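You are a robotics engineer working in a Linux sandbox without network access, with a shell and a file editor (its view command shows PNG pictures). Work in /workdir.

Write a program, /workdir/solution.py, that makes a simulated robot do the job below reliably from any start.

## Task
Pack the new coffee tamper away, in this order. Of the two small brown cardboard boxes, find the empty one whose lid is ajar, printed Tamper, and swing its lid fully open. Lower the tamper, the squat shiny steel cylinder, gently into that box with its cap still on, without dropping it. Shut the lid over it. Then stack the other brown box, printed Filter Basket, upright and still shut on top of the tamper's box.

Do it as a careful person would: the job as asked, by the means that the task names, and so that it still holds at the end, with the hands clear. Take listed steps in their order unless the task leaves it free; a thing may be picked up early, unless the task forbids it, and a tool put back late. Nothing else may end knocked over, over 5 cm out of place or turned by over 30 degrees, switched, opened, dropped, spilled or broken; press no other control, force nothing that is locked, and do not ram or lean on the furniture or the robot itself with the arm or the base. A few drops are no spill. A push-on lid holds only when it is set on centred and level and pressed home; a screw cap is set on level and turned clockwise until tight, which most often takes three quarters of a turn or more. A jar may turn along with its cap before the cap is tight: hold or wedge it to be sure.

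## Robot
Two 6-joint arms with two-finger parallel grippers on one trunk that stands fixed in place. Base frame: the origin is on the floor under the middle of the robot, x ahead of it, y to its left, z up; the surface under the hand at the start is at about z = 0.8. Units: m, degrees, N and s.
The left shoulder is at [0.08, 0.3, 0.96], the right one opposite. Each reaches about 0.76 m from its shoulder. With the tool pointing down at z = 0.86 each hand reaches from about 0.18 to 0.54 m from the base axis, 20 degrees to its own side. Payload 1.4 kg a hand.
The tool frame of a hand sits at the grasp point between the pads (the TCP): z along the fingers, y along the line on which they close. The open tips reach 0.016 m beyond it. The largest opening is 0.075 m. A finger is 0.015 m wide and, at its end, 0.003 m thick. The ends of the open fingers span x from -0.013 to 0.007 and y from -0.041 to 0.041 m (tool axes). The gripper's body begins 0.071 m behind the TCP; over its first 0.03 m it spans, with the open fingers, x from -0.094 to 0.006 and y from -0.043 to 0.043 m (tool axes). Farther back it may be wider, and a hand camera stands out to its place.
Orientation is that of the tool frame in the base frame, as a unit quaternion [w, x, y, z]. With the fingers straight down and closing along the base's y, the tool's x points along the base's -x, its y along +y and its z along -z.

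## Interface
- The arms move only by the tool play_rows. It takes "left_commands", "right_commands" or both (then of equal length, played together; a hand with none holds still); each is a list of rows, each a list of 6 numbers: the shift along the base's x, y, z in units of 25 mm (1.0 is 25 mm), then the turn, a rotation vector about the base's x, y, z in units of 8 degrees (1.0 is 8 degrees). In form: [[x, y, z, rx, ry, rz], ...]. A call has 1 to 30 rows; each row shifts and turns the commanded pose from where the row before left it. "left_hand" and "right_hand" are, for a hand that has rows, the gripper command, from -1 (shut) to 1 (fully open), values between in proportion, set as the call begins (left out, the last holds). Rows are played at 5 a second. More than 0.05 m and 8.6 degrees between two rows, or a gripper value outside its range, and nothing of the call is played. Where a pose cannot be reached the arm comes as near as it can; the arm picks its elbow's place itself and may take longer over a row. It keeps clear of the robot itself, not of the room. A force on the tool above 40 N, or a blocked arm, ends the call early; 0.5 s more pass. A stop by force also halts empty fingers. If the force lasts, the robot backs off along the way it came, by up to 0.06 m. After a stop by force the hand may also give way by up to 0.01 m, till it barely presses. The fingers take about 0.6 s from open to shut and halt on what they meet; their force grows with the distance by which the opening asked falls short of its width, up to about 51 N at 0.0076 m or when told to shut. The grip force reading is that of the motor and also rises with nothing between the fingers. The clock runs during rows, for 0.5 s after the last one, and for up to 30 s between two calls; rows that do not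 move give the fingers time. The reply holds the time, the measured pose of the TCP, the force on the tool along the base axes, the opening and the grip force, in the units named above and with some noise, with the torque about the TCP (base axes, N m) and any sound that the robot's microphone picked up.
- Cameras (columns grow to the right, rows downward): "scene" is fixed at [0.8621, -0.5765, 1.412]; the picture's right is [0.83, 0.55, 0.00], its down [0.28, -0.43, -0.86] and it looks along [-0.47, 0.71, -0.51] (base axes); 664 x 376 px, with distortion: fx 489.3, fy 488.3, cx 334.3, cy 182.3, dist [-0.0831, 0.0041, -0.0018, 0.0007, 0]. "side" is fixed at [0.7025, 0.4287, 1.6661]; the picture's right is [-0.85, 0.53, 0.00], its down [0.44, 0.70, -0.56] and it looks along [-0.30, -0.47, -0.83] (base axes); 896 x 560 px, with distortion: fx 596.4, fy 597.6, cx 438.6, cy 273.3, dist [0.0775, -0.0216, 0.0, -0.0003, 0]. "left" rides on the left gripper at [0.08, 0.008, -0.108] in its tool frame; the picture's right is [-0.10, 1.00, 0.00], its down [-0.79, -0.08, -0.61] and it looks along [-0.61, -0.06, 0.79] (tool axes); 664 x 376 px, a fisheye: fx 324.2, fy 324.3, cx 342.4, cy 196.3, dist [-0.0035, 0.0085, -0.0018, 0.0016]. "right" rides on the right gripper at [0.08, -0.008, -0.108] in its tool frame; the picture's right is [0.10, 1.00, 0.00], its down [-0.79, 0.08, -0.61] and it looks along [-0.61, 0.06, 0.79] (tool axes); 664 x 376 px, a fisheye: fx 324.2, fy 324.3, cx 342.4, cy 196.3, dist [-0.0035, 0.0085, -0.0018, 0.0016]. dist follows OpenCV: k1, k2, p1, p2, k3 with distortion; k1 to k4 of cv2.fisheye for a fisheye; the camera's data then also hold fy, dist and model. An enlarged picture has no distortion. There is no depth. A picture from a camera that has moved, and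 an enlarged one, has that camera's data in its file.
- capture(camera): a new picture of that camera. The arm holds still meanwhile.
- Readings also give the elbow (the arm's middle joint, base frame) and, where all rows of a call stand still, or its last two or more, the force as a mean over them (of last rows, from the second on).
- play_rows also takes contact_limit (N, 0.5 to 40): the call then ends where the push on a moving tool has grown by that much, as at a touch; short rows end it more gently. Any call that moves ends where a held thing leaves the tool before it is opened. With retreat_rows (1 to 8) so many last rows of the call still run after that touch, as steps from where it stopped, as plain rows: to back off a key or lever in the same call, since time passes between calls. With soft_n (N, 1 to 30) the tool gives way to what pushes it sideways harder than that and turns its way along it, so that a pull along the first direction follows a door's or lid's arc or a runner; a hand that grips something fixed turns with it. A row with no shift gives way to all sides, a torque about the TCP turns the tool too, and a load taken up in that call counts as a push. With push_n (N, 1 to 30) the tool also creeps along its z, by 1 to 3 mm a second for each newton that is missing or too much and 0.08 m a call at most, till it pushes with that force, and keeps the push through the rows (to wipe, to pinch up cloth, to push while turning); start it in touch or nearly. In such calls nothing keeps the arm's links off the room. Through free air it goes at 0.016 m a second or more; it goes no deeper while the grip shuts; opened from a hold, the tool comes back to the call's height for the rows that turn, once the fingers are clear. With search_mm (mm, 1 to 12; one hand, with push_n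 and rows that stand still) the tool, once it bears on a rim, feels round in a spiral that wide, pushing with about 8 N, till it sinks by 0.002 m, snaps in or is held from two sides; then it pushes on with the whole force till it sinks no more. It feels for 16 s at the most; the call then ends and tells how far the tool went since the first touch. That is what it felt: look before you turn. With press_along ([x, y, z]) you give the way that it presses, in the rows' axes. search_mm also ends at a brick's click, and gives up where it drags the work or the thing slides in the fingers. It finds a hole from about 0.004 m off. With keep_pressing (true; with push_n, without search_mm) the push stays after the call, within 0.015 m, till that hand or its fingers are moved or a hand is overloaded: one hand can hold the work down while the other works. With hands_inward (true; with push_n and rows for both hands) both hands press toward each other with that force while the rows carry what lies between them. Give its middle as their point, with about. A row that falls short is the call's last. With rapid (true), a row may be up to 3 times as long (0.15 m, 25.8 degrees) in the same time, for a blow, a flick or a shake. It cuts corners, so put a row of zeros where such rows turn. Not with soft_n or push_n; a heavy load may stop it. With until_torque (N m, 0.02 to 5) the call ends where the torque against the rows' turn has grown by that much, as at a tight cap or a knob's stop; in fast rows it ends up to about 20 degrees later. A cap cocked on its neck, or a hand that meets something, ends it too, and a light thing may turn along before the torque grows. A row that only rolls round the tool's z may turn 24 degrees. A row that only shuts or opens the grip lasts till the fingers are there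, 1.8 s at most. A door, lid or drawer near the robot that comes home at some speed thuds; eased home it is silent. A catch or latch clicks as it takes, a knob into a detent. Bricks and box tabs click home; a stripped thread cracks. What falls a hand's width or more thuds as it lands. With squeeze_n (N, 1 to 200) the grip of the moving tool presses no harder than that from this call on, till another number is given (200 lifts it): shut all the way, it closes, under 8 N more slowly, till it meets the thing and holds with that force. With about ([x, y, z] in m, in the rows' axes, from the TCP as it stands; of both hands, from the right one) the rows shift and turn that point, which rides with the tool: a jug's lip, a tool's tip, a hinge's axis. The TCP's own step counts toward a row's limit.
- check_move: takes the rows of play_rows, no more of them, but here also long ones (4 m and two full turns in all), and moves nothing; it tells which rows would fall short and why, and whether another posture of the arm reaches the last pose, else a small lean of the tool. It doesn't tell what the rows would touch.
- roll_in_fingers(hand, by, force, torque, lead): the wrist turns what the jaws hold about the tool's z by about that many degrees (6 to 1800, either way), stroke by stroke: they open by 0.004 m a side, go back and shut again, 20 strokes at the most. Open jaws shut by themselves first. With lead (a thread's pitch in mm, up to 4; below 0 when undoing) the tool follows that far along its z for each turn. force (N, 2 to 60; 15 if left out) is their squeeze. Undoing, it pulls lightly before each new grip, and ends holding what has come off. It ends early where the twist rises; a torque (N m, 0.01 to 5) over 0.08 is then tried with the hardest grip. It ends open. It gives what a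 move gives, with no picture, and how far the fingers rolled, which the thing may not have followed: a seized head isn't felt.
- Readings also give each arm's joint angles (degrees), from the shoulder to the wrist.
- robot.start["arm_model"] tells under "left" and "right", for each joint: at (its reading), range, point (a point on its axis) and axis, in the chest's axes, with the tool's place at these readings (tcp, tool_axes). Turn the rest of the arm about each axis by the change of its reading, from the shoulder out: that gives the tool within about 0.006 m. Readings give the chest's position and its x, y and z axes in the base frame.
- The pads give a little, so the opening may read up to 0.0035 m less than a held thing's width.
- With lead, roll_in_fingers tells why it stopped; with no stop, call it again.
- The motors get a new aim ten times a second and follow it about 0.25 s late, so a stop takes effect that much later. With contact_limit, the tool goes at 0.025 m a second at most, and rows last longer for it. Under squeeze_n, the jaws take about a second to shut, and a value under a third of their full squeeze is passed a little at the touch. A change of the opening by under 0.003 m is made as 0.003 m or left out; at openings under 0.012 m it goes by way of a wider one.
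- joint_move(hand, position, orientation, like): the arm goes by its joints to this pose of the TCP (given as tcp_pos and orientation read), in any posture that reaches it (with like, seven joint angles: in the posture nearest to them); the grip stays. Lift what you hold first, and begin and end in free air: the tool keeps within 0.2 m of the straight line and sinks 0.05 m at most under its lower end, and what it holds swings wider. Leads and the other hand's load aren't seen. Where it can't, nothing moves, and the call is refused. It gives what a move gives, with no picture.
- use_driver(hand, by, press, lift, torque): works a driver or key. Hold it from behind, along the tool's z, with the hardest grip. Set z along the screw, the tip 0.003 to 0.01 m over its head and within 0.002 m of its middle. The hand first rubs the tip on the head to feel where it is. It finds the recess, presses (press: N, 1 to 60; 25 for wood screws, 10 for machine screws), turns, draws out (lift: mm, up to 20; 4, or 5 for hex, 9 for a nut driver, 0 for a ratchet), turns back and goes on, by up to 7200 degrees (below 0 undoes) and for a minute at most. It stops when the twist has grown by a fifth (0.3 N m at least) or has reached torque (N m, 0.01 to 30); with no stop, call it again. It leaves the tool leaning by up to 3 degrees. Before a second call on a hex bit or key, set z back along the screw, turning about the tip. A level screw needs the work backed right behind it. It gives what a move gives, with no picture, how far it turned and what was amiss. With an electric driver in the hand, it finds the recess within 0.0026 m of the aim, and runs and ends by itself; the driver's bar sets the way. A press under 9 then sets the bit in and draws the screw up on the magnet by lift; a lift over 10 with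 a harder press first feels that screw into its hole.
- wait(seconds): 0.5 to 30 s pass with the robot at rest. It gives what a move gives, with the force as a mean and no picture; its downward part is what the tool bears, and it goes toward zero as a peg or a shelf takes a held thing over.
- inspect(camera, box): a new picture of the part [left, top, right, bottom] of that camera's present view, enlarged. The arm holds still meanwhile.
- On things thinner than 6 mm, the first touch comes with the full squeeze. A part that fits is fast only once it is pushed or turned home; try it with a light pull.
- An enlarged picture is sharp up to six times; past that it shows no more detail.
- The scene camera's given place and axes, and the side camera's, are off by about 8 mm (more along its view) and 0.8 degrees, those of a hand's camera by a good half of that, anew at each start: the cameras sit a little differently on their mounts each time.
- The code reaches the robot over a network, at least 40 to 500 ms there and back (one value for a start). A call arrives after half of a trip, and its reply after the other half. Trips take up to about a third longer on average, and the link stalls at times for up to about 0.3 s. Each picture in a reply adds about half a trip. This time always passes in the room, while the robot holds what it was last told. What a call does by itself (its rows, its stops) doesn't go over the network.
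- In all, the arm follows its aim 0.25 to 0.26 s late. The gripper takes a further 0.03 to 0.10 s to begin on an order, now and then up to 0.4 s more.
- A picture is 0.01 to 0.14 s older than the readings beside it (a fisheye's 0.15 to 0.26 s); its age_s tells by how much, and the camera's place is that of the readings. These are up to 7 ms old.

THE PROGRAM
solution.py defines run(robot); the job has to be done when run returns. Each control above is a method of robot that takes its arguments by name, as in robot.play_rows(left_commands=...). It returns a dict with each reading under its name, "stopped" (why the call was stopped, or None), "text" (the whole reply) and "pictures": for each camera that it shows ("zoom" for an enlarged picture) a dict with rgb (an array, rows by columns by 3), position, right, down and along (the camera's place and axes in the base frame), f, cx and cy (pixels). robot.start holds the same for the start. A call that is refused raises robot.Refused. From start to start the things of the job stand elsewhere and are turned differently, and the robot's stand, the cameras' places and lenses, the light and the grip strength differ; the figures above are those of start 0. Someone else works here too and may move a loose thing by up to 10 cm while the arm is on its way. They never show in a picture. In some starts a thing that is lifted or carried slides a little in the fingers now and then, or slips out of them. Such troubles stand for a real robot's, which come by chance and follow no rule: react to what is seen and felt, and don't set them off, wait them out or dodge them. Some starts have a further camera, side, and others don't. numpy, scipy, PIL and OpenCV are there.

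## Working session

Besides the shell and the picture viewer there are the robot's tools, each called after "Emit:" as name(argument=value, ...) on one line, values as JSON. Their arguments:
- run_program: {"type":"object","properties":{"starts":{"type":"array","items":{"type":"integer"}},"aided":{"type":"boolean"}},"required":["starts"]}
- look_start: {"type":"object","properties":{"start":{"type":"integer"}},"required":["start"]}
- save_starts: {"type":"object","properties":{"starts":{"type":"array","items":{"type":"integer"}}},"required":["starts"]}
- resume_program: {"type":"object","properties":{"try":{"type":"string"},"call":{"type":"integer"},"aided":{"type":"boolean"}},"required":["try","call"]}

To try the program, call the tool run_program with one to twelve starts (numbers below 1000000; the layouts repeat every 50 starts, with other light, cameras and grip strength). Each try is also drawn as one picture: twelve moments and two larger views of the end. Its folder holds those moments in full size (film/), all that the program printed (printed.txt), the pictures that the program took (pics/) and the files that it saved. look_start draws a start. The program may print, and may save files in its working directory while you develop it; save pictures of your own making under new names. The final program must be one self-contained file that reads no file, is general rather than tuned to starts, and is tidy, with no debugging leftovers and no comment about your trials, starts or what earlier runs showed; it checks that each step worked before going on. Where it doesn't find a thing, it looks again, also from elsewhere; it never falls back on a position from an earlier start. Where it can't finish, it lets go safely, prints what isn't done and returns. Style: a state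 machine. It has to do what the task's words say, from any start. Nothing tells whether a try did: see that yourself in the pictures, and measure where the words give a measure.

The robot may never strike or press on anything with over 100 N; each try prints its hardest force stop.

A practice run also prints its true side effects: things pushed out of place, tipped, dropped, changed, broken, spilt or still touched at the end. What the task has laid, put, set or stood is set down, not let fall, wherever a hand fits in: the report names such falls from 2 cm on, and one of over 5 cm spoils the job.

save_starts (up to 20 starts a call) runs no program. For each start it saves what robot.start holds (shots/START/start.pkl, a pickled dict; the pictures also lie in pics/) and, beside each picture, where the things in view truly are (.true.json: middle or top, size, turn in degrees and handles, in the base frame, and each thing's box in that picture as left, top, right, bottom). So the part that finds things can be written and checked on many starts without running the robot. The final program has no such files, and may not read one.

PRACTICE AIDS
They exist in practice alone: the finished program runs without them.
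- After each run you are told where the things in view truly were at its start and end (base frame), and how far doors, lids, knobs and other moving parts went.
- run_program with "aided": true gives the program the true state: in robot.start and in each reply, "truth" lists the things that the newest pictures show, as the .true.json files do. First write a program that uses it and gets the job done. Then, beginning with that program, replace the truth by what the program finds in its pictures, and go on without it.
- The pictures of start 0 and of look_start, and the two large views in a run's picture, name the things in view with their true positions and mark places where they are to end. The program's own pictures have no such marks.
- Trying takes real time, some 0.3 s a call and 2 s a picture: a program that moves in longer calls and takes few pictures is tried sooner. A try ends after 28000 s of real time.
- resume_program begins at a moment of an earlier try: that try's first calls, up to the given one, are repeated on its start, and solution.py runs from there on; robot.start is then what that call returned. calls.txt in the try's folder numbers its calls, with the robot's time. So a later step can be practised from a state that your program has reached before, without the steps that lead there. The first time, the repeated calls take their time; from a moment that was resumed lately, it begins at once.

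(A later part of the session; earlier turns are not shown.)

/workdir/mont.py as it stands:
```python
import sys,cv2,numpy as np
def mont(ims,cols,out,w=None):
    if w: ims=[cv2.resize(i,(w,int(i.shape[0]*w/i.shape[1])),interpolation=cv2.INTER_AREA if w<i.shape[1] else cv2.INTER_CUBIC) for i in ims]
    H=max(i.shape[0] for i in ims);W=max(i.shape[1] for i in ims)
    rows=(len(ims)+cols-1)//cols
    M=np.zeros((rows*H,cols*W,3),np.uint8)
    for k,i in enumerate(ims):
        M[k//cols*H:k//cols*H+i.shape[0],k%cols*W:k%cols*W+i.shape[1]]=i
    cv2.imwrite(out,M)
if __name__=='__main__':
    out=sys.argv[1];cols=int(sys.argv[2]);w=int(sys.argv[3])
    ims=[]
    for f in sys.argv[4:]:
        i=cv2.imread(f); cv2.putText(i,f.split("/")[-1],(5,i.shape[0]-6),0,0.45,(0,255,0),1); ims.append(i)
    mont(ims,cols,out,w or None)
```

```bash
cd /workdir; cat src/job.py
```

```text
# ---------------------------------------------------------------- the job

class State(Enum):
    PREPARE = auto()
    SURVEY = auto()
    OPEN_LID = auto()
    PICK = auto()
    NUDGE = auto()
    SET_ASIDE = auto()
    LOWER_IN = auto()
    SHUT_LID = auto()
    STACK = auto()
    CHECK = auto()
    RECOVER = auto()
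    GIVE_UP = auto()
    DONE = auto()


SURE = 0.54                     # the least merit of a fit that is believed anywhere
WIDE, CLOSE = slack(0.018, 0.011, 3, 6, 6), slack(0.005, 0.004, 1.5, 2, 3)
OVERHEAD, FELT = slack(0.006, 0.007, 1.5, 2, 2), slack(0.005, 0.0015, 1.5, 3, 2)
IN_HAND, PUSHED = slack(0.004, 0.005, 4, 2, 0), slack(0.008, 0.004, 3, 5, 12)
MOST_SETBACKS, MOST_STATES = 4, 80


def apart(a, b):
    return np.linalg.norm((a - b)[:2]) > 0.05


def likeliest(found):
    """Of the (rank, pose, thing) found, the best one, or the best two that are two things at two places."""
    pairs = [(a, b) for a, b in itertools.combinations(found, 2) if a[2] is not b[2] and apart(a[1].p, b[1].p)]
    return max(pairs + [(entry,) for entry in found], key=lambda entries: sum(e[0] - 0.45 for e in entries), default=())


class Job:
    """A state machine: each state's method does one step, checks it, and returns the next state."""

    def __init__(self, robot):
        self.robot = robot
        readings = dict(robot.start)
        self.arms = [Arm(robot, side, readings) for side in ("left", "right")]
        self.cameras = [name for name in ("side", "scene") if name in robot.start["pictures"]]
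        self.box = Thing("tamper box", Box(0.066, 0.068, 0.068))
        self.tamper = Thing("tamper", Tamper(), width=0.049, force=60, weight=5.5,
                            holds=((0.032, 0.003, 0.0), (0.054, -0.003, 0.3)), leeway=0.002, cruise=0.03)
        self.basket = Thing("basket box", Box(0.068, 0.068, 0.064, shut=True), width=0.068, force=14, weight=0.5,
                            holds=((0.034, 0.002, 0.0), (0.046, 0.002, 0.3), (0.046, -0.016, 1.0), (0.05, -0.021, 4.0)))
        self.table = Table([self.box, self.tamper, self.basket])
        self.lid = LID_AJAR
        self.packed = self.lost = False
        self.move = self.grip = self.origin = None
        self.setbacks = 0

    def run(self):
        state = State.PREPARE
        for count in itertools.count():
            if state is State.DONE:
                return
            if count > MOST_STATES or self.setbacks > MOST_SETBACKS:
                state = State.GIVE_UP
            try:
                state = getattr(self, state.name.lower())()
            except (Setback, self.robot.Refused) as trouble:
                print(f"{state.name}: {trouble}")
                self.setbacks += 1
                state = State.DONE if state is State.GIVE_UP else State.RECOVER

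    @property
    def cargo(self):
        return self.basket if self.packed else self.tamper

    @property
    def wanted(self):
        """The things that are neither packed away nor in the hand."""
        return [thing for thing in self.table.things
                if not (self.packed and thing is self.tamper or self.grip and thing is self.cargo)]

    def missing(self, kind=object):
        return [thing for thing in self.wanted if not thing.pose and isinstance(thing.model, kind)]

    @property
    def stacked(self):
        if not (self.box.pose and self.basket.pose) or self.grip:
            return False
        offset = self.box.pose.local(self.basket.pose.p)
        return np.linalg.norm(offset[:2]) < 0.018 and offset[2] > self.box.model.height / 2

    def next_step(self):
        if not self.packed:
            return State.PICK if self.box.pose.lid > LID_OPEN else State.OPEN_LID
        if self.stacked:
            return State.CHECK
        return State.PICK if self.box.pose.lid < LID_SHUT else State.SHUT_LID

    def seat(self, thing):
        """Where a thing belongs, in the frame of the tamper's box."""
        return self.box.model.seat(thing is self.tamper)

    # ---- states

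    def prepare(self):
        for arm in self.arms:
            arm.line(raised(arm.pose, 0.085), opening=MAX_OPENING, hold=3)
            arm.calibrate()
            self.park(arm)
        return State.SURVEY

    def survey(self):
        """Finds the things with the fixed cameras and, where those don't show them, with the hands' cameras."""
        before = {thing: thing.pose for thing in self.table.things}
        for thing in self.wanted:
            thing.pose = None
        views = []
        for view, enlarge in self.overviews():
            views.append(view)
            self.find(view, enlarge, before)
        if not self.grip:
            self.table.forget()
        for view in views:
            self.table.carve(view, 0.45 if view.fisheye else 2.0)
        missing = self.missing()
        self.lost = bool(missing)
        for thing in missing:
            thing.pose = before[thing]
        if missing and self.grip:
            return self.replan(direct=False)
        if missing:
            raise Setback("can't find the " + " or the ".join(thing.name for thing in missing))
        return self.replan() if self.grip else self.next_step()

    def open_lid(self):
        self.watch(self.swing_lid(True), self.box, PUSHED)
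        if self.lid < LID_OPEN:
            raise Setback("the lid is not fully open")
        return self.next_step()

    def shut_lid(self):
        arm, box = self.swing_lid(False), self.box
        view = arm.look()
        self.watch(arm, box, PUSHED, view)
        seen = box.pose
        self.believe(box, Pose(seen.p, seen.R, LID_STOP))
        if self.seated(view, self.tamper):
            raise Setback("the tamper still shows")
        self.believe(box, seen)
        if self.lid > LID_SHUT:
            raise Setback("the lid is not quite shut")
        return self.next_step()

    def pick(self):
        thing = self.cargo
        move = self.close_in(thing, self.plan_move)
        if not move and thing is self.basket:
            return State.NUDGE
        if not move:
            raise Setback("no arm can get at the tamper")
        self.move = move
        move.arm.set_fingers(0, thing.force)
        if not self.fingers_hold():
            raise Setback(f"the fingers missed the {thing.name}")
        self.watch(move.arm, thing, CLOSE)
        self.origin = thing.pose
        self.note_grip()
        return self.delivery()

    def nudge(self):
        """Turns the basket box where it stands so far off that the fingers can only take it face on."""
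        thing = self.basket
        nudge = self.close_in(thing, lambda: plan_nudge(self.table, self.arms, thing))
        if not nudge:
            raise Setback("no arm can get at the basket box")
        arm, start = nudge.arm, nudge.arm.pose
        arm.line(thing.pose.tool(nudge.end), 0.015)
        arm.line(start, 0.04)
        arm.line(drawn_back(start, FAR))
        thing.pose = thing.pose.moved(np.r_[0, 0, 0, nudge.turn * UP, 0])
        self.watch(arm, thing, slack(0.015, 0.005, 2, 12, 0))
        return State.PICK

    def set_aside(self):
        """Stands the thing on a free place of the table, to be taken anew from there."""
        arm, place = self.move.arm, self.move.place
        self.travel(arm, self.over(place, 0.03))
        self.check_grip()
        self.set_down(self.over(place, 0.0), 0.018)
        self.let_go(MAX_OPENING)
        arm.line(drawn_back(arm.pose, FAR))
        self.watch(arm, self.cargo, WIDE)
        return self.next_step()

    def lower_in(self):
        arm, tamper, box = self.move.arm, self.tamper, self.box
        rim = box.model.height
        self.bring_over(rim + 0.02)
        self.enter_box()
        self.set_down(self.over(box.pose, self.seat(tamper)[2]), 0.007)
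        self.let_go(tamper.width + RELEASE)
        self.slip_out()
        arm.line(drawn_back(arm.pose, NEAR), opening=MAX_OPENING)
        view = arm.look()
        tamper.pose = None
        self.watch(arm, box, CLOSE, view)
        self.find_seated(view, tamper)
        if not self.packed:
            raise Setback("the tamper doesn't show in its box")
        return self.next_step()

    def stack(self):
        arm, top = self.move.arm, self.seat(self.basket)[2]
        self.bring_over(top + 0.022)
        self.check_grip()
        arm.reach(self.over(self.box.pose, top + 0.012), 0.03, np.eye(3) / [0.002, 0.002, 0.003])
        self.set_down(self.over(self.box.pose, top), 0.007)
        self.let_go(MAX_OPENING)
        arm.line(drawn_back(arm.pose, NEAR), 0.03)
        arm.line(drawn_back(arm.pose, NEAR))
        self.watch(arm, self.basket, CLOSE)
        if not self.stacked:
            raise Setback("the basket box doesn't stand on the other")
        return State.CHECK

    def check(self):
        """With the hands clear, looks whether the stack still stands."""
        for arm in self.arms:
            self.park(arm)
        verdicts = []
        for camera in self.cameras:
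            view = self.enlarged(camera, self.overview(camera), self.basket.pose.p - 0.02 * UP)
            verdicts.append(self.table.sight(view, self.basket, self.basket.pose.upright(), WIDE))
            if verdicts[-1].merit > self.basket.model.trust:
                break
        else:
            if any(pose.seen > 0.7 for pose in verdicts):
                self.basket.pose = None
                raise Setback("the stack doesn't show any more")
        print("The tamper is packed, its box is shut, and the basket box stands on it.")
        return State.DONE

    def recover(self):
        """Draws back, keeping hold of what is still held, so that the table can be surveyed again."""
        if self.grip and self.fingers_hold():
            arm = self.move.arm
            height = max(TABLE_Z + 0.12 - self.carried().p[2], 0.005)
            arm.play([arm.pose] * 4 + straight(arm.pose, raised(arm.pose, height), 0.05), load=self.cargo.weight)
            self.travel(arm, arm.aside())
            self.check_grip(keep=False)
            return State.SURVEY
        self.grip = None
        for arm in self.arms:
            if not arm.resting:
                arm.relax(load=0.0)
                arm.set_fingers(MAX_OPENING if arm.opening > 0.02 else 0.0, 5)
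                arm.line(drawn_back(arm.pose, 0.05), 0.05)
                self.park(arm)
        return State.CHECK if self.stacked else State.SURVEY

    def give_up(self):
        steps = ["open the tamper's box", "lower the tamper into it", "shut its lid", "stack the basket box on it"]
        done = 2 + (self.lid < LID_SHUT) if self.packed else int(self.lid > LID_OPEN)
        print("Not done: " + "; ".join(steps[done:]) + ".")
        if self.grip and self.fingers_hold():
            self.move.place, self.move.turn = self.origin, 0.0
            self.set_aside()
        self.grip = None
        self.recover()
        return State.DONE

    # ---- finding things

    def overview(self, camera):
        return self.masked(self.robot.capture(camera=camera)["pictures"][camera])

    def masked(self, pic):
        view = View(pic)
        for arm in self.arms:
            arm.mask(view)
        return view

    def enlarged(self, camera, view, place):
        half = 0.12 * view.scale(place) * np.array([view.w / view.h, 1])
        size = np.array([view.w, view.h])
        corner = np.clip(view.pixels(place + 0.05 * UP) - half, 0, size - 2 * half)
        box = np.r_[corner, corner + 2 * half].astype(int).tolist()
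        return self.masked(self.robot.inspect(camera=camera, box=box)["pictures"]["zoom"])

    def overviews(self):
        """Views of the table, each with a means to enlarge a place, till all that is wanted has been found."""
        for camera in self.cameras:
            view = self.overview(camera)
            yield view, partial(self.enlarged, camera, view)
        for arm in self.arms:
            for distance, tilt in ((0.28, 18), (0.38, 35), (0.48, 45)):
                if self.grip or not self.missing():
                    break
                self.travel(arm, arm.lookout(-0.45, distance, 1.01, tilt))
                view = arm.look()
                yield view, lambda place: view
            if not self.grip:
                self.park(arm)

    def find(self, view, enlarge, before):
        """Looks closer for the things that have no pose: at their last ones, which before holds, then elsewhere."""
        def free(place):
            return all(apart(thing.pose.p, place) for thing in self.table.things if thing.pose)

        for thing in self.missing():
            if before[thing] and free(before[thing].p):
                place = np.r_[before[thing].p[:2], TABLE_Z]
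                pose = recognise(enlarge(place), thing.model, place, [before[thing].yaw], self.lids(thing, True))
                if pose.merit > SURE + 0.1 and free(pose.p) and self.may_be(thing, pose):
                    self.believe(thing, pose)
        for kind in (Box, Tamper):
            things, found = self.missing(kind), []
            for place in filter(free, things[0].model.candidates(view) if things else []):
                found += [entry for entry in self.identify(enlarge(place), place, things, before) if free(entry[1].p)]
                if sum(rank > 0.72 for rank, _, _ in likeliest(found)) == len(things):
                    break
            for _, pose, thing in likeliest(found):
                self.believe(thing, pose)
            if kind is Box and self.box.pose and self.cargo in self.missing() and self.move:
                self.find_seated(enlarge(self.box.pose.p + self.seat(self.cargo)), self.cargo)

    def may_be(self, thing, pose):
        """Till the tamper is in it, its box is known by its raised lid."""
        return thing is not self.box or self.packed or pose.lid > LID_RAISED

    def lids(self, thing, unsure):
        """The angles at which a thing's lid is looked for."""
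        if thing is not self.box:
            return [0.0]
        return [self.lid, *np.radians(range(150, -1, -25))] if unsure else [self.lid]

    def identify(self, view, place, things, before):
        """Rank, pose and thing for all that may stand at a place. Two shut boxes are told apart by their last places."""
        for thing in things:
            pose = recognise(view, thing.model, place, thing.model.yaws, self.lids(thing, self.lost))
            if pose.merit > SURE and self.may_be(thing, pose):
                way = np.linalg.norm((pose.p - before[thing].p)[:2]) if before[thing] else 0.0
                yield pose.rank - max(way - 0.1, 0), pose, thing

    def seated(self, view, thing):
        """The thing's pose if it shows where it belongs: in the box or on it."""
        box = self.box.pose
        pose = self.table.sight(view, thing, Pose(box.at(self.seat(thing)), box.R), slack(0.003, 0.004, 2, 2, 0))
        return pose if pose.merit > thing.model.trust else None

    def find_seated(self, view, thing):
        thing.pose = pose = self.seated(view, thing)
        if pose and thing is self.tamper and np.linalg.norm(self.box.pose.local(pose.p) - self.seat(thing)) < 0.009:
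            self.packed, thing.pose = True, None

    def believe(self, thing, pose):
        thing.pose = pose
        if thing is self.box:
            self.lid = pose.lid

    def watch(self, arm, thing, sigma, view=None):
        """Takes a thing's pose from the hand's camera and returns how far it is from the last one."""
        view, prior = view or arm.look(), thing.pose.upright()
        pose = self.table.sight(view, thing, prior if sigma is WIDE else thing.pose, sigma)
        if pose.merit < thing.model.trust:
            raise Setback(f"the {thing.name} isn't where it was last seen")
        if not self.may_be(thing, pose):
            self.basket.pose, thing.pose, self.lid = pose, None, LID_AJAR
            raise Setback("that box is shut, so it must be the basket box")
        self.believe(thing, pose)
        self.table.carve(view, 0.35)
        return np.linalg.norm((pose.upright().p - prior.p)[:2]) + 0.05 * abs(wrap(pose.yaw - prior.yaw))

    # ---- moving the hands

    def park(self, arm):
        if not arm.resting:
            arm.play(self.table.route(arm, arm.rest))

    def travel(self, arm, pose):
        for other in self.arms:
            if other is not arm:
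                self.park(other)
        if np.linalg.norm(pose[0] - arm.pose[0]) < 0.03 and np.linalg.norm(turn_between(arm.pose[1], pose[1])) < 0.2:
            path = straight(arm.pose, pose, 0.08)
        else:
            path = self.table.route(arm, pose, self.grip and (self.cargo, self.grip.at(self.cargo.model.hull())))
        load = self.cargo.weight if self.grip else 0.0
        arm.play([arm.pose] * (5 if load > arm.load else 0) + path, load=load)

    def look_closer(self, thing):
        """Takes a thing's pose anew from the nearer hand."""
        arm = min(self.arms, key=lambda arm: arm.distance_to(thing.pose.p))
        distance = np.clip(arm.distance_to(thing.pose.p) - 0.1, 0.25, 0.56)
        heading = arm.heading_to(thing.pose.p) * arm.outward
        self.travel(arm, arm.lookout(heading, distance, 0.96, np.interp(distance, [0.25, 0.56], [10, 50])))
        self.watch(arm, thing, WIDE)

    def plan_move(self):
        """The best move for the cargo; none if it is awkward and turning the basket box would help."""
        move = MovePlanner(self.table, self.arms, self.cargo, self.box).plan()
        awkward = move and self.packed and move.cost > 12
        return None if awkward and plan_nudge(self.table, self.arms, self.basket) else move

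    def close_in(self, thing, planner):
        """Plans a grasp or push and brings the hand to its beginning, looking again on the way. Returns the plan."""
        for _ in range(4):
            plan = planner() or self.look_closer(thing) or planner()
            if not plan:
                return None
            arm = plan.arm
            self.travel(arm, drawn_back(thing.pose.upright().tool(plan.entry(thing.pose.lid)), FAR))
            if abs(arm.opening - plan.opening) > 0.003:
                arm.set_fingers(plan.opening, 5)
            if self.watch(arm, thing, WIDE) < 0.012:
                break
        first = thing.pose
        for stage, within in ((partial(plan.hover, thing.model), [0.004, 0.001, 0.004]), (plan.entry, thing.leeway)):
            for _ in range(3):
                pose = thing.pose.tool(stage(thing.pose.lid))
                tolerance = pose[1] / within
                arm.reach(pose, 0.04, tolerance)
                thing.pose = first
                if self.watch(arm, thing, CLOSE) > 0.015:
                    raise Setback(f"the {thing.name} has moved")
                if np.linalg.norm((thing.pose.tool(stage(thing.pose.lid))[0] - arm.pose[0]) @ tolerance) < 1.4:
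                    break
        return plan

    def swing_lid(self, opens):
        """Pushes the lid round its hinge with a finger, and returns the arm that did it."""
        box = self.box
        stroke = self.close_in(box, lambda: plan_stroke(self.table, self.arms, box, opens))
        if not stroke:
            raise Setback("no arm can get at the lid")
        arm, lids = stroke.arm, stroke.angles(box.pose.lid)
        for part in np.array_split(lids, 1 + len(lids) // 8):
            corners = [arm.pose] + [box.pose.tool(stroke.pushing(lid)) for lid in part]
            speed = 0.025 if opens or part[-1] > 0.2 else 0.01
            arm.play([pose for a, b in zip(corners, corners[1:]) for pose in straight(a, b, speed)], hold=0)
            self.lid = box.pose.lid = part[-1]
        if not opens:
            arm.touch_down(0.028)
            arm.relax()
        self.lid = box.pose.lid = LID_STOP * opens
        clear = box.pose.tool(stroke.exit())
        arm.line(clear, 0.03)
        arm.line(drawn_back(clear, 0.05))
        return arm

    # ---- carrying

    def fingers_hold(self):
        return -0.006 < self.move.arm.opening - self.cargo.width < 0.012

    def note_grip(self):
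        (p, R), pose = self.move.arm.pose, self.cargo.pose
        self.grip = Pose((pose.p - p) @ R, R.T @ pose.R)

    def carried(self):
        p, R = self.move.arm.pose
        return Pose(p + R @ self.grip.p, R @ self.grip.R)

    def over(self, place, height):
        """The tool pose at which the held thing's foot is this high over a place, turned as planned."""
        R = about_z(self.move.turn) @ self.grip.R.T
        p, R = place.tool((height * UP - R @ self.grip.p, R))
        leaned = self.move.arm.attainable((p, R))[1]
        return p + (R - leaned) @ self.grip.p, leaned

    def check_grip(self, keep=True):
        """Sees how the thing sits in the fingers now, and returns the view."""
        thing, view = self.cargo, self.move.arm.look()
        if not self.fingers_hold():
            raise Setback(f"the {thing.name} has slipped out of the fingers")
        for sigma in (IN_HAND, 3 * IN_HAND):
            thing.pose = fit(view, thing.model, self.carried(), sigma)
            if thing.pose.merit > thing.model.trust:
                self.note_grip()
                return view
        thing.pose = self.carried()
        if keep:
            raise Setback(f"can't make out how the {thing.name} sits in the fingers")

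    def replan(self, direct=True):
        move = MovePlanner(self.table, self.arms, self.cargo, self.box).plan(self.move, direct)
        if move is None:
            raise Setback(f"no place to take the {self.cargo.name} to")
        self.move = move
        return self.delivery()

    def delivery(self):
        return State.SET_ASIDE if self.move.place else State.STACK if self.packed else State.LOWER_IN

    def vantage(self, height):
        """A tool pose beside the box and near it, dipped if need be, from which the box shows past the held thing."""
        arm, held = self.move.arm, self.grip.at(self.cargo.model.hull())
        p, R = self.over(self.box.pose.upright(), height)
        across, wanted = unit(R[:, 1] * [1, 1, 0]), min(0.65 + 0.1 * self.setbacks, 0.9)

        def option(side, back, dip):
            shift = side * across - back * np.cross(across, UP) + 0.03 * dip * UP
            pose = p + shift, rotvec(dip * across) @ R
            points = np.vstack([arm.shape(pose, MAX_OPENING)[0], Pose(*pose).at(held)])
            unseen = max(wanted - arm.would_show(self.box, raised(pose, 0.012), held), 0)
            cost = (2 * unseen + 3 * np.linalg.norm(shift) + 0.4 * dip + 0.5 * np.linalg.norm(pose[0] - arm.pose[0])
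                    + 0.02 / max(arm.kin.inverse(*pose)[1], 0.01)
                    + 50 * max(0.02 - self.table.gaps(points, 0.0, [self.cargo]), 0))
            return cost, pose

        options = itertools.product((-0.11, -0.08, 0.08, 0.11), (0, 0.02, 0.045, 0.075), (0, 0.2, 0.4))
        return min(itertools.starmap(option, options), key=lambda entry: entry[0])[1]

    def bring_over(self, height):
        """Looks at the box from beside it, then brings the held thing over it, this high above its foot."""
        arm, box = self.move.arm, self.box
        for _ in range(3):
            level = box.pose.upright().p[2]
            self.travel(arm, self.vantage(height + 0.005))
            moved = self.watch(arm, box, WIDE, self.check_grip())
            if moved > 0.05 or arm.kin.inverse(*self.over(box.pose, height))[1] < 0:
                raise Setback("the box has moved")
            if moved < 0.02 and abs(box.pose.upright().p[2] - level - 0.005) < 0.016:
                break
        arm.line(self.over(box.pose, height), 0.06)

    def centre(self, aim, sigma):
        """Brings the tamper to just over the box's rim, looking and correcting. Returns the last view."""
        arm, rim = self.move.arm, self.box.model.height
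        for height in rim + np.array([0.013, 0.007, 0.007, 0.007, 0.007]):
            arm.reach(aim(height), 0.03, np.eye(3) / [0.0008, 0.0008, 0.003])
            view = self.check_grip()
            self.watch(arm, self.box, sigma, view)
            if height < rim + 0.01 and np.linalg.norm((aim(height)[0] - arm.pose[0])[:2]) < 0.0012:
                break
        return view

    def enter_box(self):
        """Lowers the tamper most of the way into the box. If it meets the rim it is lifted again, and the next try
        goes by the height at which that was felt, and shies away from the side to which the box has dragged it."""
        arm, box, rim = self.move.arm, self.box, self.box.model.height
        sigma, shy = OVERHEAD, np.zeros(3)

        def aim(height):
            p, R = self.over(box.pose, height)
            return p + shy, R

        for _ in range(4):
            view = self.centre(aim, sigma)
            for depth in (0.0, 0.006, 0.013, 0.022, 0.04):
                arm.line(aim(rim - depth), 0.015)
                drag = np.linalg.norm(arm.lag[:2])
                if arm.lag[2] < -0.0075 or drag > 0.005:
                    break
            else:
                return
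            ray, rise = box.pose.at(rim * UP) - view.p, arm.pose[0][2] - aim(rim)[0][2]
            shy = 0.0015 * unit(arm.lag * [1, 1, 0]) * (drag > 0.004)
            arm.relax()
            arm.line(aim(rim + 0.018 + max(rise, 0)), 0.03)
            if rise > -0.008:
                box.pose.p, sigma = box.pose.p + ray * rise / ray[2], FELT
        raise Setback("the tamper keeps meeting the rim")

    def set_down(self, pose, doubt):
        """Lowers the tool to within doubt of the pose, then on till the held thing stands."""
        self.move.arm.line(raised(pose, doubt), 0.025)
        if not self.move.arm.touch_down(2 * doubt + 0.008):
            raise Setback(f"nothing bears the {self.cargo.name}")

    def slip_out(self):
        """Lifts the barely opened fingers out of the box; if it comes along, tries again with them less open."""
        arm, box, down = self.move.arm, self.box, self.move.arm.pose
        for opening in (self.tamper.width + 0.0005, self.tamper.width - 0.0005, None):
            arm.line(raised(down, 0.022), 0.03)
            halfway = Pose(box.pose.p + 0.008 * UP, box.pose.R, box.pose.lid)
            if fit(arm.look(), box.model, halfway, slack(0.003, 0.009, 2, 2, 2)).p[2] - box.pose.p[2] < 0.011:
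                return
            arm.line(down, 0.02)
            if opening is None:
                raise Setback("the fingers stick in the box")
            arm.set_fingers(0, 5)
            arm.set_fingers(opening, 2)

    def let_go(self, opening):
        arm = self.move.arm
        arm.relax(load=0.0)
        self.cargo.pose, self.grip = self.carried(), None
        arm.set_fingers(opening)


def run(robot):
    Job(robot).run()
```

```bash
cd /workdir; python mont.py v/a.png 2 1500 runs/027_start119/fit_022.jpg runs/027_start119/fit_024.jpg runs/027_start119/fit_026.jpg runs/027_start119/fit_028.jpg; cat src/vision.py
```

```text
# ---------------------------------------------------------------- pictures

BINS = 12
STEP, DARKER, RIDGE = range(3)      # kinds of edge: any step, one to darker along the normal, a light line
LID_SHUT, LID_RAISED, LID_AJAR, LID_OPEN, LID_STOP = np.radians([8, 28, 45, 144, 150])


class View:
    """A picture with its camera model and a mask of what the robot hides in it."""

    def __init__(self, pic, mount=None, hand=None):
        self.rgb, self.hand = pic["rgb"], hand
        self.h, self.w = self.rgb.shape[:2]
        self.R = Rot.from_matrix(np.array([pic["right"], pic["down"], pic["along"]]).T).as_matrix()
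        self.p = np.array(pic["position"], float)
        if mount is not None:
            self.p = self.p + self.R @ mount[:3]
            self.R = self.R @ rotvec(mount[3:])
        self.f = np.array([pic["f"], pic.get("fy", pic["f"])])
        self.c = np.array([pic["cx"], pic["cy"]])
        self.fisheye = pic.get("model") == "fisheye"
        self.k = np.r_[pic.get("dist", []), np.zeros(5)][:5]
        self.blocked = np.zeros((self.h, self.w), np.uint8)

    def pixels(self, P):
        C = (P - self.p) @ self.R
        k = self.k
        if self.fisheye:
            r = np.hypot(C[..., 0], C[..., 1]) + 1e-12
            t = np.arctan2(r, C[..., 2])
            t2 = t * t
            s = t * (1 + t2 * (k[0] + t2 * (k[1] + t2 * (k[2] + t2 * k[3])))) / r
            xy = C[..., :2] * s[..., None]
        else:
            z = np.maximum(C[..., 2], 1e-3)
            x, y = C[..., 0] / z, C[..., 1] / z
            r2 = np.minimum(x * x + y * y, 1.5)
            s = 1 + r2 * (k[0] + r2 * (k[1] + r2 * k[4]))
            xy = np.stack([x * s + 2 * k[2] * x * y + k[3] * (r2 + 2 * x * x),
                           y * s + k[2] * (r2 + 2 * y * y) + 2 * k[3] * x * y], -1)
        return xy * self.f + self.c

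    def scale(self, point):
        """Pixels per metre at this point."""
        d = point - self.p
        return self.f[0] / (np.linalg.norm(d) if self.fisheye else max(d @ self.R[:, 2], 0.02))

    def normals(self, P, T):
        uv = self.pixels(P)
        t = self.pixels(P + 1e-4 * T) - uv
        t /= np.linalg.norm(t, axis=-1, keepdims=True) + 1e-12
        return uv, np.stack([-t[..., 1], t[..., 0]], -1)

    def block(self, points, margin=3):
        """Marks the hull of these points as hidden."""
        if ((points - self.p) @ self.R[:, 2]).min() > 0.01:
            hull = cv2.convexHull(np.clip(self.pixels(points), -4000, 4000).round().astype(np.int32))
            cv2.fillConvexPoly(self.blocked, hull, 1)
            cv2.polylines(self.blocked, [hull], True, 1, 2 * margin + 1)

    def without(self, screens, margin=3):
        """A copy in which the hull of each set of points is hidden too."""
        view = copy.copy(self)
        view.blocked = self.blocked.copy()
        for points in screens:
            view.block(points, margin)
        return view

    def shows(self, uv):
        u, v = uv[..., 0], uv[..., 1]
        inside = (u > 3) & (u < self.w - 4) & (v > 3) & (v < self.h - 4)
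        free = self.blocked[np.clip(v, 0, self.h - 1).astype(int), np.clip(u, 0, self.w - 1).astype(int)] == 0
        return inside & free

    def sample(self, image, P):
        """The image's values at these points, and which of the points are in sight."""
        uv = self.pixels(P)
        u, v = (np.clip(uv[..., i], 0, size - 1).round().astype(int) for i, size in enumerate((self.w, self.h)))
        return image[v, u], self.shows(uv)

    @cached_property
    def features(self):
        return features(self.rgb, 0.9)

    @cached_property
    def hues(self):
        """Green and blue against red, measured from the table top's own hue."""
        im = cv2.GaussianBlur(self.rgb.astype(np.float32), (0, 0), 1.3) + 3
        hue = im[..., 1:] / im[..., :1]
        found, shown = self.sample(hue, GRID[WORK_AREA])
        found = found[shown] if shown.sum() > 50 else hue.reshape(-1, 2)
        wood = np.median(found[found[:, 0] <= np.median(found[:, 0])], 0)
        return ((hue / wood - 1) * (0.5, 0.22)).transpose(2, 0, 1)

    @cached_property
    def bare(self):
        green, blue = self.hues
        return (abs(green - 0.43 * blue) < 0.05) & (blue < 0.19)

    @cached_property
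    def cardboard(self):
        green, blue = self.hues
        return (green - 0.43 * blue > 0.045) & (green - 0.7 * blue > 0.03) & (blue < 0.38)


def features(rgb, blur):
    """Lightness and two hues, as logarithms so that shade hardly changes their steps."""
    im = cv2.GaussianBlur(rgb.astype(np.float32), (0, 0), blur)
    r, g, b = im[..., 0], im[..., 1], im[..., 2]
    return np.dstack([np.log(0.4 * r + 0.5 * g + 0.1 * b + 14),
                      2.2 * np.log((g + 10) / (r + 18)),
                      0.8 * np.log((b + 25) / (g + 25))])


def lookup(image, uv):
    uv = uv.astype(np.float32)
    flat = uv.reshape(-1, uv.shape[-2], 2)
    out = cv2.remap(image, flat[..., 0], flat[..., 1], cv2.INTER_LINEAR, borderMode=cv2.BORDER_REPLICATE)
    return out.reshape(uv.shape[:-1] + image.shape[2:])


def find_edges(feat, uv, n, reach, kind):
    """Offset along each normal to the likeliest edge of its kind, and that edge's strength."""
    s = np.arange(-reach - 2.5, reach + 2.51, 0.5)
    t = np.stack([-n[:, 1], n[:, 0]], 1)
    line = uv[:, None] + s[None, :, None] * n[:, None]
    profile = sum(lookup(feat, line + k * t[:, None]) for k in (-3, -1.5, 0, 1.5, 3)) / 5
    step = (profile[:, 6:-2] - profile[:, 2:-6]) / 2
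    light = profile[..., 0]
    ridge = np.maximum(light[:, 4:-4] - (light[:, :-8] + light[:, 8:]) / 2, 0) * 0.7
    g = np.linalg.norm(step, axis=2)
    g = np.where((kind == RIDGE)[:, None], ridge, g)
    g = np.where((kind == DARKER)[:, None] & (step[..., 0] > 0), 0, g)
    s = s[5:-5]
    a, b, c = g[:, :-2], g[:, 1:-1], g[:, 2:]
    merit = np.where((b >= a) & (b > c), np.sqrt(b) * np.exp(-0.7 * (s / reach) ** 2), 0)
    i, j = np.arange(len(uv)), merit.argmax(1)
    a, b, c, found = a[i, j], b[i, j], c[i, j], merit[i, j] > 0
    offset = s[j] + 0.25 * (a - c) / np.minimum(a - 2 * b + c, -1e-9)
    return np.where(found, offset, 0), np.where(found, b, 0)


class EdgeMaps:
    """How near an edge of each direction is, around a point of a view and at several widths."""

    def __init__(self, view, point, radius, pixel=0.001):
        scale = view.scale(point)
        self.zoom = min(1.0, 1 / (pixel * scale))
        self.per_metre = scale * self.zoom
        centre = view.pixels(point)
        size = np.array([view.w, view.h])
        self.corner = np.clip(centre - radius * scale, 0, size - 16).astype(int)
        end = np.clip(centre + radius * scale, self.corner + 16, size).astype(int)
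        crop = np.s_[self.corner[1]:end[1], self.corner[0]:end[0]]
        rgb = cv2.resize(view.rgb[crop], None, fx=self.zoom, fy=self.zoom, interpolation=cv2.INTER_AREA)
        free = cv2.resize(1 - view.blocked[crop], rgb.shape[1::-1], interpolation=cv2.INTER_NEAREST)
        feat = features(rgb, 0.7)
        gx, gy = cv2.Sobel(feat, -1, 1, 0) / 8, cv2.Sobel(feat, -1, 0, 1) / 8
        x, y = np.meshgrid(np.arange(-5, 6), np.arange(-5, 6))
        self.sharp = []
        for angle in np.arange(BINS) * np.pi / BINS:
            c, s = np.cos(angle), np.sin(angle)
            along = np.exp(-(x * c + y * s) ** 2 / 0.7 - (y * c - x * s) ** 2 / 14).astype(np.float32)
            across = np.linalg.norm(cv2.filter2D(gx * np.float32(c) + gy * np.float32(s), -1, along / along.sum()), axis=2)
            other = np.linalg.norm(gy * np.float32(c) - gx * np.float32(s), axis=2)
            e = np.maximum(across - 0.6 * cv2.GaussianBlur(other, (0, 0), 1.5) - 0.004, 0)
            self.sharp.append(e / (e + 0.03) * free)
        self.free, self.levels = free, {}

    def level(self, width):
        if width not in self.levels:
            maps = [cv2.GaussianBlur(cv2.dilate(m, disc(width)), (0, 0), 0.5 + 0.6 * width) for m in self.sharp]
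            maps = [m - 0.6 * cv2.blur(m, (8 * width + 13,) * 2) for m in maps]
            neutral = 0.12
            self.levels[width] = np.pad(np.where(self.free > 0, maps, neutral), ((0, 0), (1, 1), (1, 1)),
                                        constant_values=neutral).astype(np.float32)
        return self.levels[width]

    def score(self, uv, n, width):
        maps = self.level(width)
        bins = np.round(np.arctan2(n[..., 1], n[..., 0]) / np.pi * BINS).astype(int) % BINS
        at = (uv - self.corner + 0.5) * self.zoom + 1
        u = np.clip(at[..., 0], 0, maps.shape[2] - 1).astype(int)
        v = np.clip(at[..., 1], 0, maps.shape[1] - 1).astype(int)
        return maps[bins, v, u].mean(-1)


# ---------------------------------------------------------------- models of the things

def segment(a, b, step=0.004, trim=0.003):
    length = np.linalg.norm(b - a)
    trim = min(trim, length / 4)
    s = np.linspace(trim, length - trim, max(2, round(length / step)))
    return a + s[:, None] * (b - a) / length, np.tile((b - a) / length, (len(s), 1))


def behind_panels(P, eye, panels):
    """Which of the points a rectangle (corner, side, side) hides from the eye."""
    hidden = np.zeros(len(P), bool)
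    ray = unit(eye - P)
    for o, u, v, n in panels:
        gap, slope = (o - P) @ n, ray @ n
        along = gap / np.where(abs(slope) < 1e-6, 1e-6, slope)
        Q = P + along[:, None] * ray - o
        a, b = Q @ u / (u @ u), Q @ v / (v @ v)
        hidden |= (along > 0) & (abs(gap) > 0.0016) & (abs(a - 0.5) < 0.51) & (abs(b - 0.5) < 0.51)
    return hidden


def from_block(*beyond):
    """Signed distance from a block, given how far the points lie beyond its faces along each axis."""
    beyond = np.array(beyond)
    return np.linalg.norm(np.maximum(beyond, 0), axis=0) + np.minimum(beyond.max(0), 0)


def peaks(score, least, count):
    """Places on the table where a score over GRID is highest, best first."""
    score = np.where(WORK_AREA, score, -1).astype(np.float32)
    top = (score >= cv2.dilate(score, disc(9))) & (score > least)
    places = []
    for place in GRID[top][np.argsort(-score[top])]:
        if all(np.linalg.norm(place - other) > 0.045 for other in places):
            places.append(place)
    return places[:count]


class Box:
    """A carton with a hinged lid. Origin under its middle; x away from the hinge, y along it."""

    WALL, FLAP = 0.001, 0.014
    trust = 0.55        # the least merit of a fit that is believed where the thing was expected

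    def __init__(self, depth, width, height, shut=False):
        self.a, self.b, self.height, self.shut = depth / 2, width / 2, height, shut
        self.hinge = np.array([-self.a + 0.0005, 0, height + 0.001])
        self.lid_length = depth - 0.002
        self.yaws = np.radians(np.arange(0, 90 if shut else 360, 22.5))

    def seat(self, inside):
        """Where a thing stands in this box or on it."""
        return (0.002 if inside else self.height + 0.002) * UP

    def lid_edges(self, lid):
        """The middles of the lid's fold and of its flap's free edge."""
        fold = self.hinge + self.lid_length * np.array([np.cos(lid), 0, np.sin(lid)])
        return fold, fold + self.FLAP * np.array([np.sin(lid), 0, -np.cos(lid)])

    def panels(self, lid):
        """The four walls, the lid and its flap, each as corner, side, side and outward normal."""
        a, b = self.a, self.b
        foot = np.array([[a, -b, 0], [a, b, 0], [-a, b, 0], [-a, -b, 0]])
        normals = np.array([[1.0, 0, 0], [0, 1, 0], [-1, 0, 0], [0, -1, 0]])
        top = (self.height + self.WALL * self.shut) * UP
        fold, edge = self.lid_edges(lid)
        side, slim = np.array([0, b, 0]), np.array([0, b - 0.002, 0])
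        return [(foot[i], foot[(i + 1) % 4] - foot[i], top, normals[i]) for i in range(4)] + [
            (self.hinge - side, 2 * side, fold - self.hinge, unit(fold - edge)),
            (fold - slim, 2 * slim, edge - fold, unit(fold - self.hinge))]

    def outline(self, eye, lid):
        """Points on the edges, their directions and kinds, and which of them the eye sees."""
        panels, lines = self.panels(lid), []
        facing = [unit(eye - corner) @ normal > 0.03 for corner, _, _, normal in panels[:4]]
        for i, (p, along, top, normal) in enumerate(panels[:4]):
            inset = -self.WALL * normal * (facing[i] and i != 2 and not self.shut)
            lines.append((p + top + inset, p + along + top + inset))
            if facing[i]:
                lines.append((p, p + along))
            if facing[i] or facing[i - 1]:
                lines.append((p, p + top))
        if not self.shut:
            (p, across, out, _), (q, slim, flap, _) = panels[4:]
            lines += [(p, p + out), (p + across, p + across + out), (p + out, p + across + out),
                      (q + flap + 0.05 * slim, q + flap + 0.95 * slim),
                      (q, q + 0.8 * flap), (q + slim, q + slim + 0.8 * flap)]
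        P, T = map(np.vstack, zip(*[segment(p, q) for p, q in lines]))
        return P, T, np.full(len(P), STEP), ~behind_panels(P, eye, panels[:4] if self.shut else panels)

    def likeness(self, view, pose):
        """The share of its outside that has the colour of cardboard, less that of its surroundings."""
        eye, panels = pose.local(view.p), self.panels(pose.lid)
        steps = block_points([0.1, 0.1, 0], [0.9, 0.9, 0], 5)[::5]
        P = np.vstack([corner + steps @ np.array([u, v, normal]) for i, (corner, u, v, normal) in enumerate(panels[:5])
                       if unit(eye - corner) @ normal > 0.1 or i == 4])
        inside, shown = view.sample(view.cardboard, pose.at(P[~behind_panels(P, eye, panels)]))
        angles = np.linspace(0, 2 * np.pi, 32, endpoint=False)
        ring = np.stack([np.cos(angles), np.sin(angles), 0 * angles], 1) * 0.06 + 0.035 * UP
        around, free = view.sample(view.cardboard, pose.at(ring[~behind_panels(ring, eye, panels)]))
        return inside[shown].sum() / max(shown.sum(), 8) - 0.3 * around[free].sum() / max(free.sum(), 4)

    def distance(self, P, lid):
        x, y, z = P.T
        body = from_block(abs(x) - self.a, abs(y) - self.b, z - self.height - self.WALL)
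        if self.shut:
            return body
        walls = np.maximum(body, -from_block(abs(x) - self.a + self.WALL, abs(y) - self.b + self.WALL, self.WALL - z))
        out = (P - self.hinge) @ [np.cos(lid), 0, np.sin(lid)]
        under = (P - self.hinge) @ [np.sin(lid), 0, -np.cos(lid)]
        return np.minimum.reduce([
            walls, from_block(abs(out - self.lid_length / 2) - self.lid_length / 2, abs(y) - self.b, abs(under)),
            from_block(abs(out - self.lid_length), abs(y) - self.b, abs(under - self.FLAP / 2) - self.FLAP / 2)])

    def hull(self, lid=0.0):
        edges = [edge + [0, y, 0] for edge in self.lid_edges(lid) for y in (-self.b, self.b)]
        return np.vstack([block_points([-self.a, -self.b, 0], [self.a, self.b, self.height])] + edges)

    def screens(self, lid):
        """Convex parts that hide what lies behind them."""
        if self.shut:
            return [self.hull()]
        return [np.array([corner, corner + u, corner + u + v, corner + v]) for corner, u, v, _ in self.panels(lid)]

    @staticmethod
    def candidates(view):
        """Places where a box-sized patch of cardboard shows."""
        card, shown = (m.astype(np.float32) for m in view.sample(view.cardboard, GRID + 0.05 * UP))
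        inner = disc(6).astype(np.float32)
        ring = (disc(17) - np.pad(disc(13), 4)).astype(np.float32)
        share = [cv2.filter2D(card * shown, -1, k) / np.maximum(cv2.filter2D(shown, -1, k), 0.6 * k.sum())
                 for k in (inner, ring)]
        return peaks(cv2.GaussianBlur(share[0] - share[1], (0, 0), 2), 0.3, 5)


class Tamper:
    """The tamper standing on its cap, narrow end up. Origin under its middle."""

    height, radius, neck, shoulder = 0.065, 0.029, 0.0245, 0.050
    yaws = [0.0]
    trust = 0.48
    RINGS = ((0.0245, 0.065, STEP), (0.0248, 0.051, DARKER), (0.0288, 0.024, RIDGE), (0.0283, 0.0005, STEP))

    def outline(self, eye, lid):
        heading, distance = np.arctan2(eye[1], eye[0]), max(np.hypot(eye[0], eye[1]), 0.03)
        parts = []
        for radius, z, kind in self.RINGS:
            whole = z == self.height and eye[2] > z + 0.01
            span = np.pi * 47 / 48 if whole else 0.92 * np.arccos(radius / distance)
            t = heading + np.linspace(-span, span, 48 if whole else 20)
            P = np.stack([radius * np.cos(t), radius * np.sin(t), np.full(len(t), z)], 1)
            kind = STEP if kind == DARKER and eye[2] < z + 0.25 * distance else kind
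            parts.append((P, np.stack([np.sin(t), -np.cos(t), 0 * t], 1), np.full(len(t), kind)))
        for radius, low, high in ((self.radius, 0.002, 0.045), (self.neck, 0.054, self.height)):
            for side in (-1, 1):
                t = heading + side * np.arccos(radius / distance)
                at = radius * np.array([np.cos(t), np.sin(t), 0])
                P, T = segment(at + low * UP, at + high * UP, trim=0.001)
                parts.append((P, T, np.full(len(P), STEP)))
        P, T, kind = (np.concatenate(x) for x in zip(*parts))
        return P, T, kind, np.ones(len(P), bool)

    def likeness(self, view, pose):
        """Its sides mirror the table; its top and shoulder do not."""
        eye = pose.local(view.p)
        t = np.arctan2(eye[1], eye[0]) + np.linspace(-0.9, 0.9, 25)
        P = np.stack([0.0268 * np.cos(t), 0.0268 * np.sin(t), np.full(len(t), 0.0485)], 1)
        if unit(eye - self.height * UP)[2] > 0.25:
            P = np.vstack([P, block_points([-0.014, -0.014, self.height], [0.014, 0.014, self.height], 5)[::5]])
        bare, shown = view.sample(view.bare, pose.at(P))
        return (shown & ~bare).sum() / max(shown.sum(), 8)

    def distance(self, P, lid):
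        r, z = np.hypot(P[:, 0], P[:, 1]), P[:, 2]
        return np.minimum(from_block(r - self.radius, z - self.shoulder), from_block(r - self.neck, z - self.height))

    def hull(self, lid=0.0):
        t = np.linspace(0, 2 * np.pi, 16, endpoint=False)
        rings = ((self.radius, 0), (self.radius, self.shoulder), (self.neck, self.height))
        return np.vstack([np.stack([r * np.cos(t), r * np.sin(t), np.full(16, z)], 1) for r, z in rings])

    def screens(self, lid):
        return [self.hull()]

    def candidates(self, view):
        """Places where its outline lies on edges and its top differs from the table."""
        maps = EdgeMaps(view, GRID[80, 120], 2.0, 0.0015)
        bare, shown = view.sample(view.bare, GRID + self.height * UP)
        top = cv2.filter2D((shown & ~bare).astype(np.float32), -1, disc(4) / disc(4).sum())
        likely, score = (top > 0.6) & WORK_AREA, np.zeros(top.shape)
        for i in range(0, len(GRID), 10):
            for j in range(0, GRID.shape[1], 10):
                tile = np.s_[i:i + 10, j:j + 10]
                if likely[tile].any():
                    places = GRID[tile][likely[tile]]
                    uv, n, _, J = linearise(view, self, Pose(places.mean(0)))
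                    moved = uv + np.tensordot(places - places.mean(0), J[:3], 1)
                    score[tile][likely[tile]] = maps.score(moved, n, 1)
        return peaks(score, 0.1, 6)


# ---------------------------------------------------------------- fitting models to pictures

class Pose:
    """Where a thing stands, how far its lid is open, and how well a picture bears that out."""

    def __init__(self, p, R=np.eye(3), lid=0.0):
        self.p, self.R, self.lid = np.array(p, float), R, lid
        self.support = self.lid_support = self.seen = self.merit = 0.0
        self.hand = None        # where the tool was, if a hand's camera saw it
        self.change = None      # how it was moved from the pose that it stems from

    @property
    def yaw(self):
        return np.arctan2(self.R[1, 0], self.R[0, 0])

    @property
    def rank(self):
        """An open box has all the edges of a shut one and more, so a raised lid counts by how well it shows."""
        return self.merit + 0.5 * (self.lid_support - 0.5) * (self.lid > LID_RAISED)

    def at(self, local):
        return self.p + np.asarray(local) @ self.R.T

    def local(self, point):
        return (point - self.p) @ self.R

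    def tool(self, local):
        """A tool pose given in this thing's frame, in the base frame.
        A lean that stems from the hand's being askew turns the tool, but not its way there."""
        return (self if self.hand is None else self.upright()).at(local[0]), self.R @ local[1]

    def upright(self):
        """Without the lean that an error in the camera's direction lends it."""
        turn = rotvec(np.cross(self.R[:, 2], UP) / np.sinc(math.acos(min(self.R[2, 2], 1.0)) / np.pi))
        pivot = self.at([0, 0, 0.06]) if self.hand is None else self.hand
        return Pose(pivot + turn @ (self.p - pivot), turn @ self.R, self.lid)

    def standing(self):
        """Upright and at the table's height, however high the camera has placed it."""
        pose = self.upright()
        pose.p[2] = np.clip(pose.p[2], TABLE_Z, TABLE_Z + 0.004)
        return pose

    def moved(self, x):
        """Shifted by x[:3], turned about its top by x[3:6], the lid by x[6]."""
        pivot, turn = self.at([0, 0, 0.06]), rotvec(x[3:6])
        pose = Pose(pivot + turn @ (self.p - pivot) + x[:3], turn @ self.R, self.lid + x[6])
        pose.change = x
        return pose


def linearise(view, model, pose):
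    """The model's visible edge points in the picture, and how they move with the pose."""
    eye = pose.local(view.p)
    P, T, kind, visible = model.outline(eye, pose.lid)
    swung = model.outline(eye, pose.lid + 1e-4)[0]
    P, T, kind, swung = P[visible], T[visible], kind[visible], swung[visible]
    world = pose.at(P)
    uv, n = view.normals(world, T @ pose.R.T)
    arm = world - pose.at([0, 0, 0.06])
    shifted = [world + 1e-4 * e for e in np.eye(3)] + [world + 1e-4 * np.cross(e, arm) for e in np.eye(3)]
    J = (view.pixels(np.array(shifted + [pose.at(swung)])) - uv) / 1e-4
    return uv, n, kind, J


def search(view, model, prior, sigma, maps):
    """The pose near the prior whose outline lies best on the picture's edges, by narrowing samples."""
    rng = np.random.default_rng(0)
    mean, cov = np.zeros(7), np.diag(sigma ** 2)
    first = int(np.clip(0.35 * sigma[:3].max() * maps.per_metre, 1, 5))
    for width in np.linspace(first, 0.6, 8).round().astype(int):
        uv, n, _, J = linearise(view, model, prior.moved(mean))
        x = rng.multivariate_normal(mean, cov, 2500 if width == first else 900)
        moved = uv + ((x - mean) @ J.reshape(7, -1)).reshape(len(x), -1, 2)
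        merit = maps.score(moved, n, width) - 0.003 * ((x / sigma) ** 2).sum(1)
        best = x[np.argsort(-merit)[:25]]
        mean = best[:8].mean(0)
        cov = 0.7 * (best - mean).T @ (best - mean) / len(best) + 0.15 * cov + np.diag((0.03 * sigma) ** 2)
    return mean


def refine(view, model, prior, sigma, x):
    """Least squares on the nearest edges, beginning at the prior moved by x."""
    per_mm = view.scale(prior.at([0, 0, 0.05])) / 1000
    for reach_mm in (2.5, 1.8, 1.2, 1.2):
        reach = max(reach_mm * per_mm, 1.0 + reach_mm / 2)
        uv, n, kind, J = linearise(view, model, prior.moved(x))
        shown = view.shows(uv)
        if shown.sum() < 12:
            return prior.moved(x)
        offset, strength = find_edges(view.features, uv[shown], n[shown], reach, kind[shown])
        A = (J[:, shown] * n[shown]).sum(2).T
        noise = max(0.5 * per_mm, 0.8)
        trust = strength ** 2 / (strength ** 2 + 0.03 ** 2) / noise ** 2
        dx = np.zeros(7)
        for _ in range(5):
            w = trust / (1 + ((offset - A @ dx) / (0.35 * reach)) ** 2)
            H = A.T @ (w[:, None] * A) + np.diag(sigma ** -2.0)
            dx = np.linalg.solve(H, A.T @ (w * offset) - x / sigma ** 2)
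        x = x + dx
    pose = prior.moved(x)
    match = np.exp(-0.5 * ((offset - A @ dx) / (1.1 * noise)) ** 2) * trust * noise ** 2
    on_lid = abs(J[6, shown]).sum(1) > 0.01
    pose.support = float(match.mean())
    pose.lid_support = float((match[on_lid].sum() + 2) / (on_lid.sum() + 4))
    pose.seen = float(shown.mean())
    pose.merit = pose.support * min(1.0, pose.seen / 0.3) * min(1.0, pose.lid_support / 0.42)
    pose.hand = view.hand
    return pose


def fit(view, model, prior, sigma, maps=None, tries=12):
    """The best fit near the prior. While that is doubtful, narrower searches begin at poses round it. Last come
    poses nearer to the camera and farther, as the two edges of a thin wall are easily taken for each other."""
    def worth(pose):
        return pose.merit + 0.5 * pose.lid_support - 0.007 * ((pose.change / sigma) ** 2).sum()

    maps = maps or EdgeMaps(view, prior.at([0, 0, 0.05]), 0.1 + 3 * sigma[:3].max())
    fits = [refine(view, model, prior, sigma, x) for x in (search(view, model, prior, sigma, maps), np.zeros(7))]
    for x in np.random.default_rng(0).normal(size=(tries, 7)) * 0.8 * sigma:
        if max(pose.support for pose in fits) > model.trust + 0.14:
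            break
        fits.append(refine(view, model, prior, sigma, x + search(view, model, prior.moved(x), sigma / 2, maps)))
    x, ray = max(fits, key=worth).change, np.r_[unit(prior.at([0, 0, 0.06]) - view.p), np.zeros(4)]
    fits += [refine(view, model, prior, sigma, x + by * sigma[2] * ray) for by in (-0.65, 0.65, -1.3, 1.3)[:tries]]
    return max(fits, key=worth)


def recognise(view, model, place, yaws, lids):
    """The best fit near a place, at any of the yaws; further lids are tried only while it is doubtful."""
    sigma = slack(0.012, 0.008, 3 if view.fisheye else 1, 8, 6)
    maps, fits = EdgeMaps(view, place + 0.05 * UP, 0.14), []
    for lid in lids:
        for yaw in yaws:
            fits.append(fit(view, model, Pose(place, about_z(yaw), lid), sigma, maps, 3 // len(yaws)))
            fits[-1].merit *= model.likeness(view, fits[-1]) * min(fits[-1].seen / 0.6, 1)
        best = max(fits, key=lambda pose: pose.rank)
        if best.rank > 0.72 or max(pose.support for pose in fits) < 0.45:
            break
    return best


def slack(shift, height, tilt, yaw, lid):
    """How far a pose may be off: metres, metres, degrees, degrees, degrees."""
    return np.r_[shift, shift, height, np.radians([tilt, tilt, yaw, lid])] + 1e-5
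```

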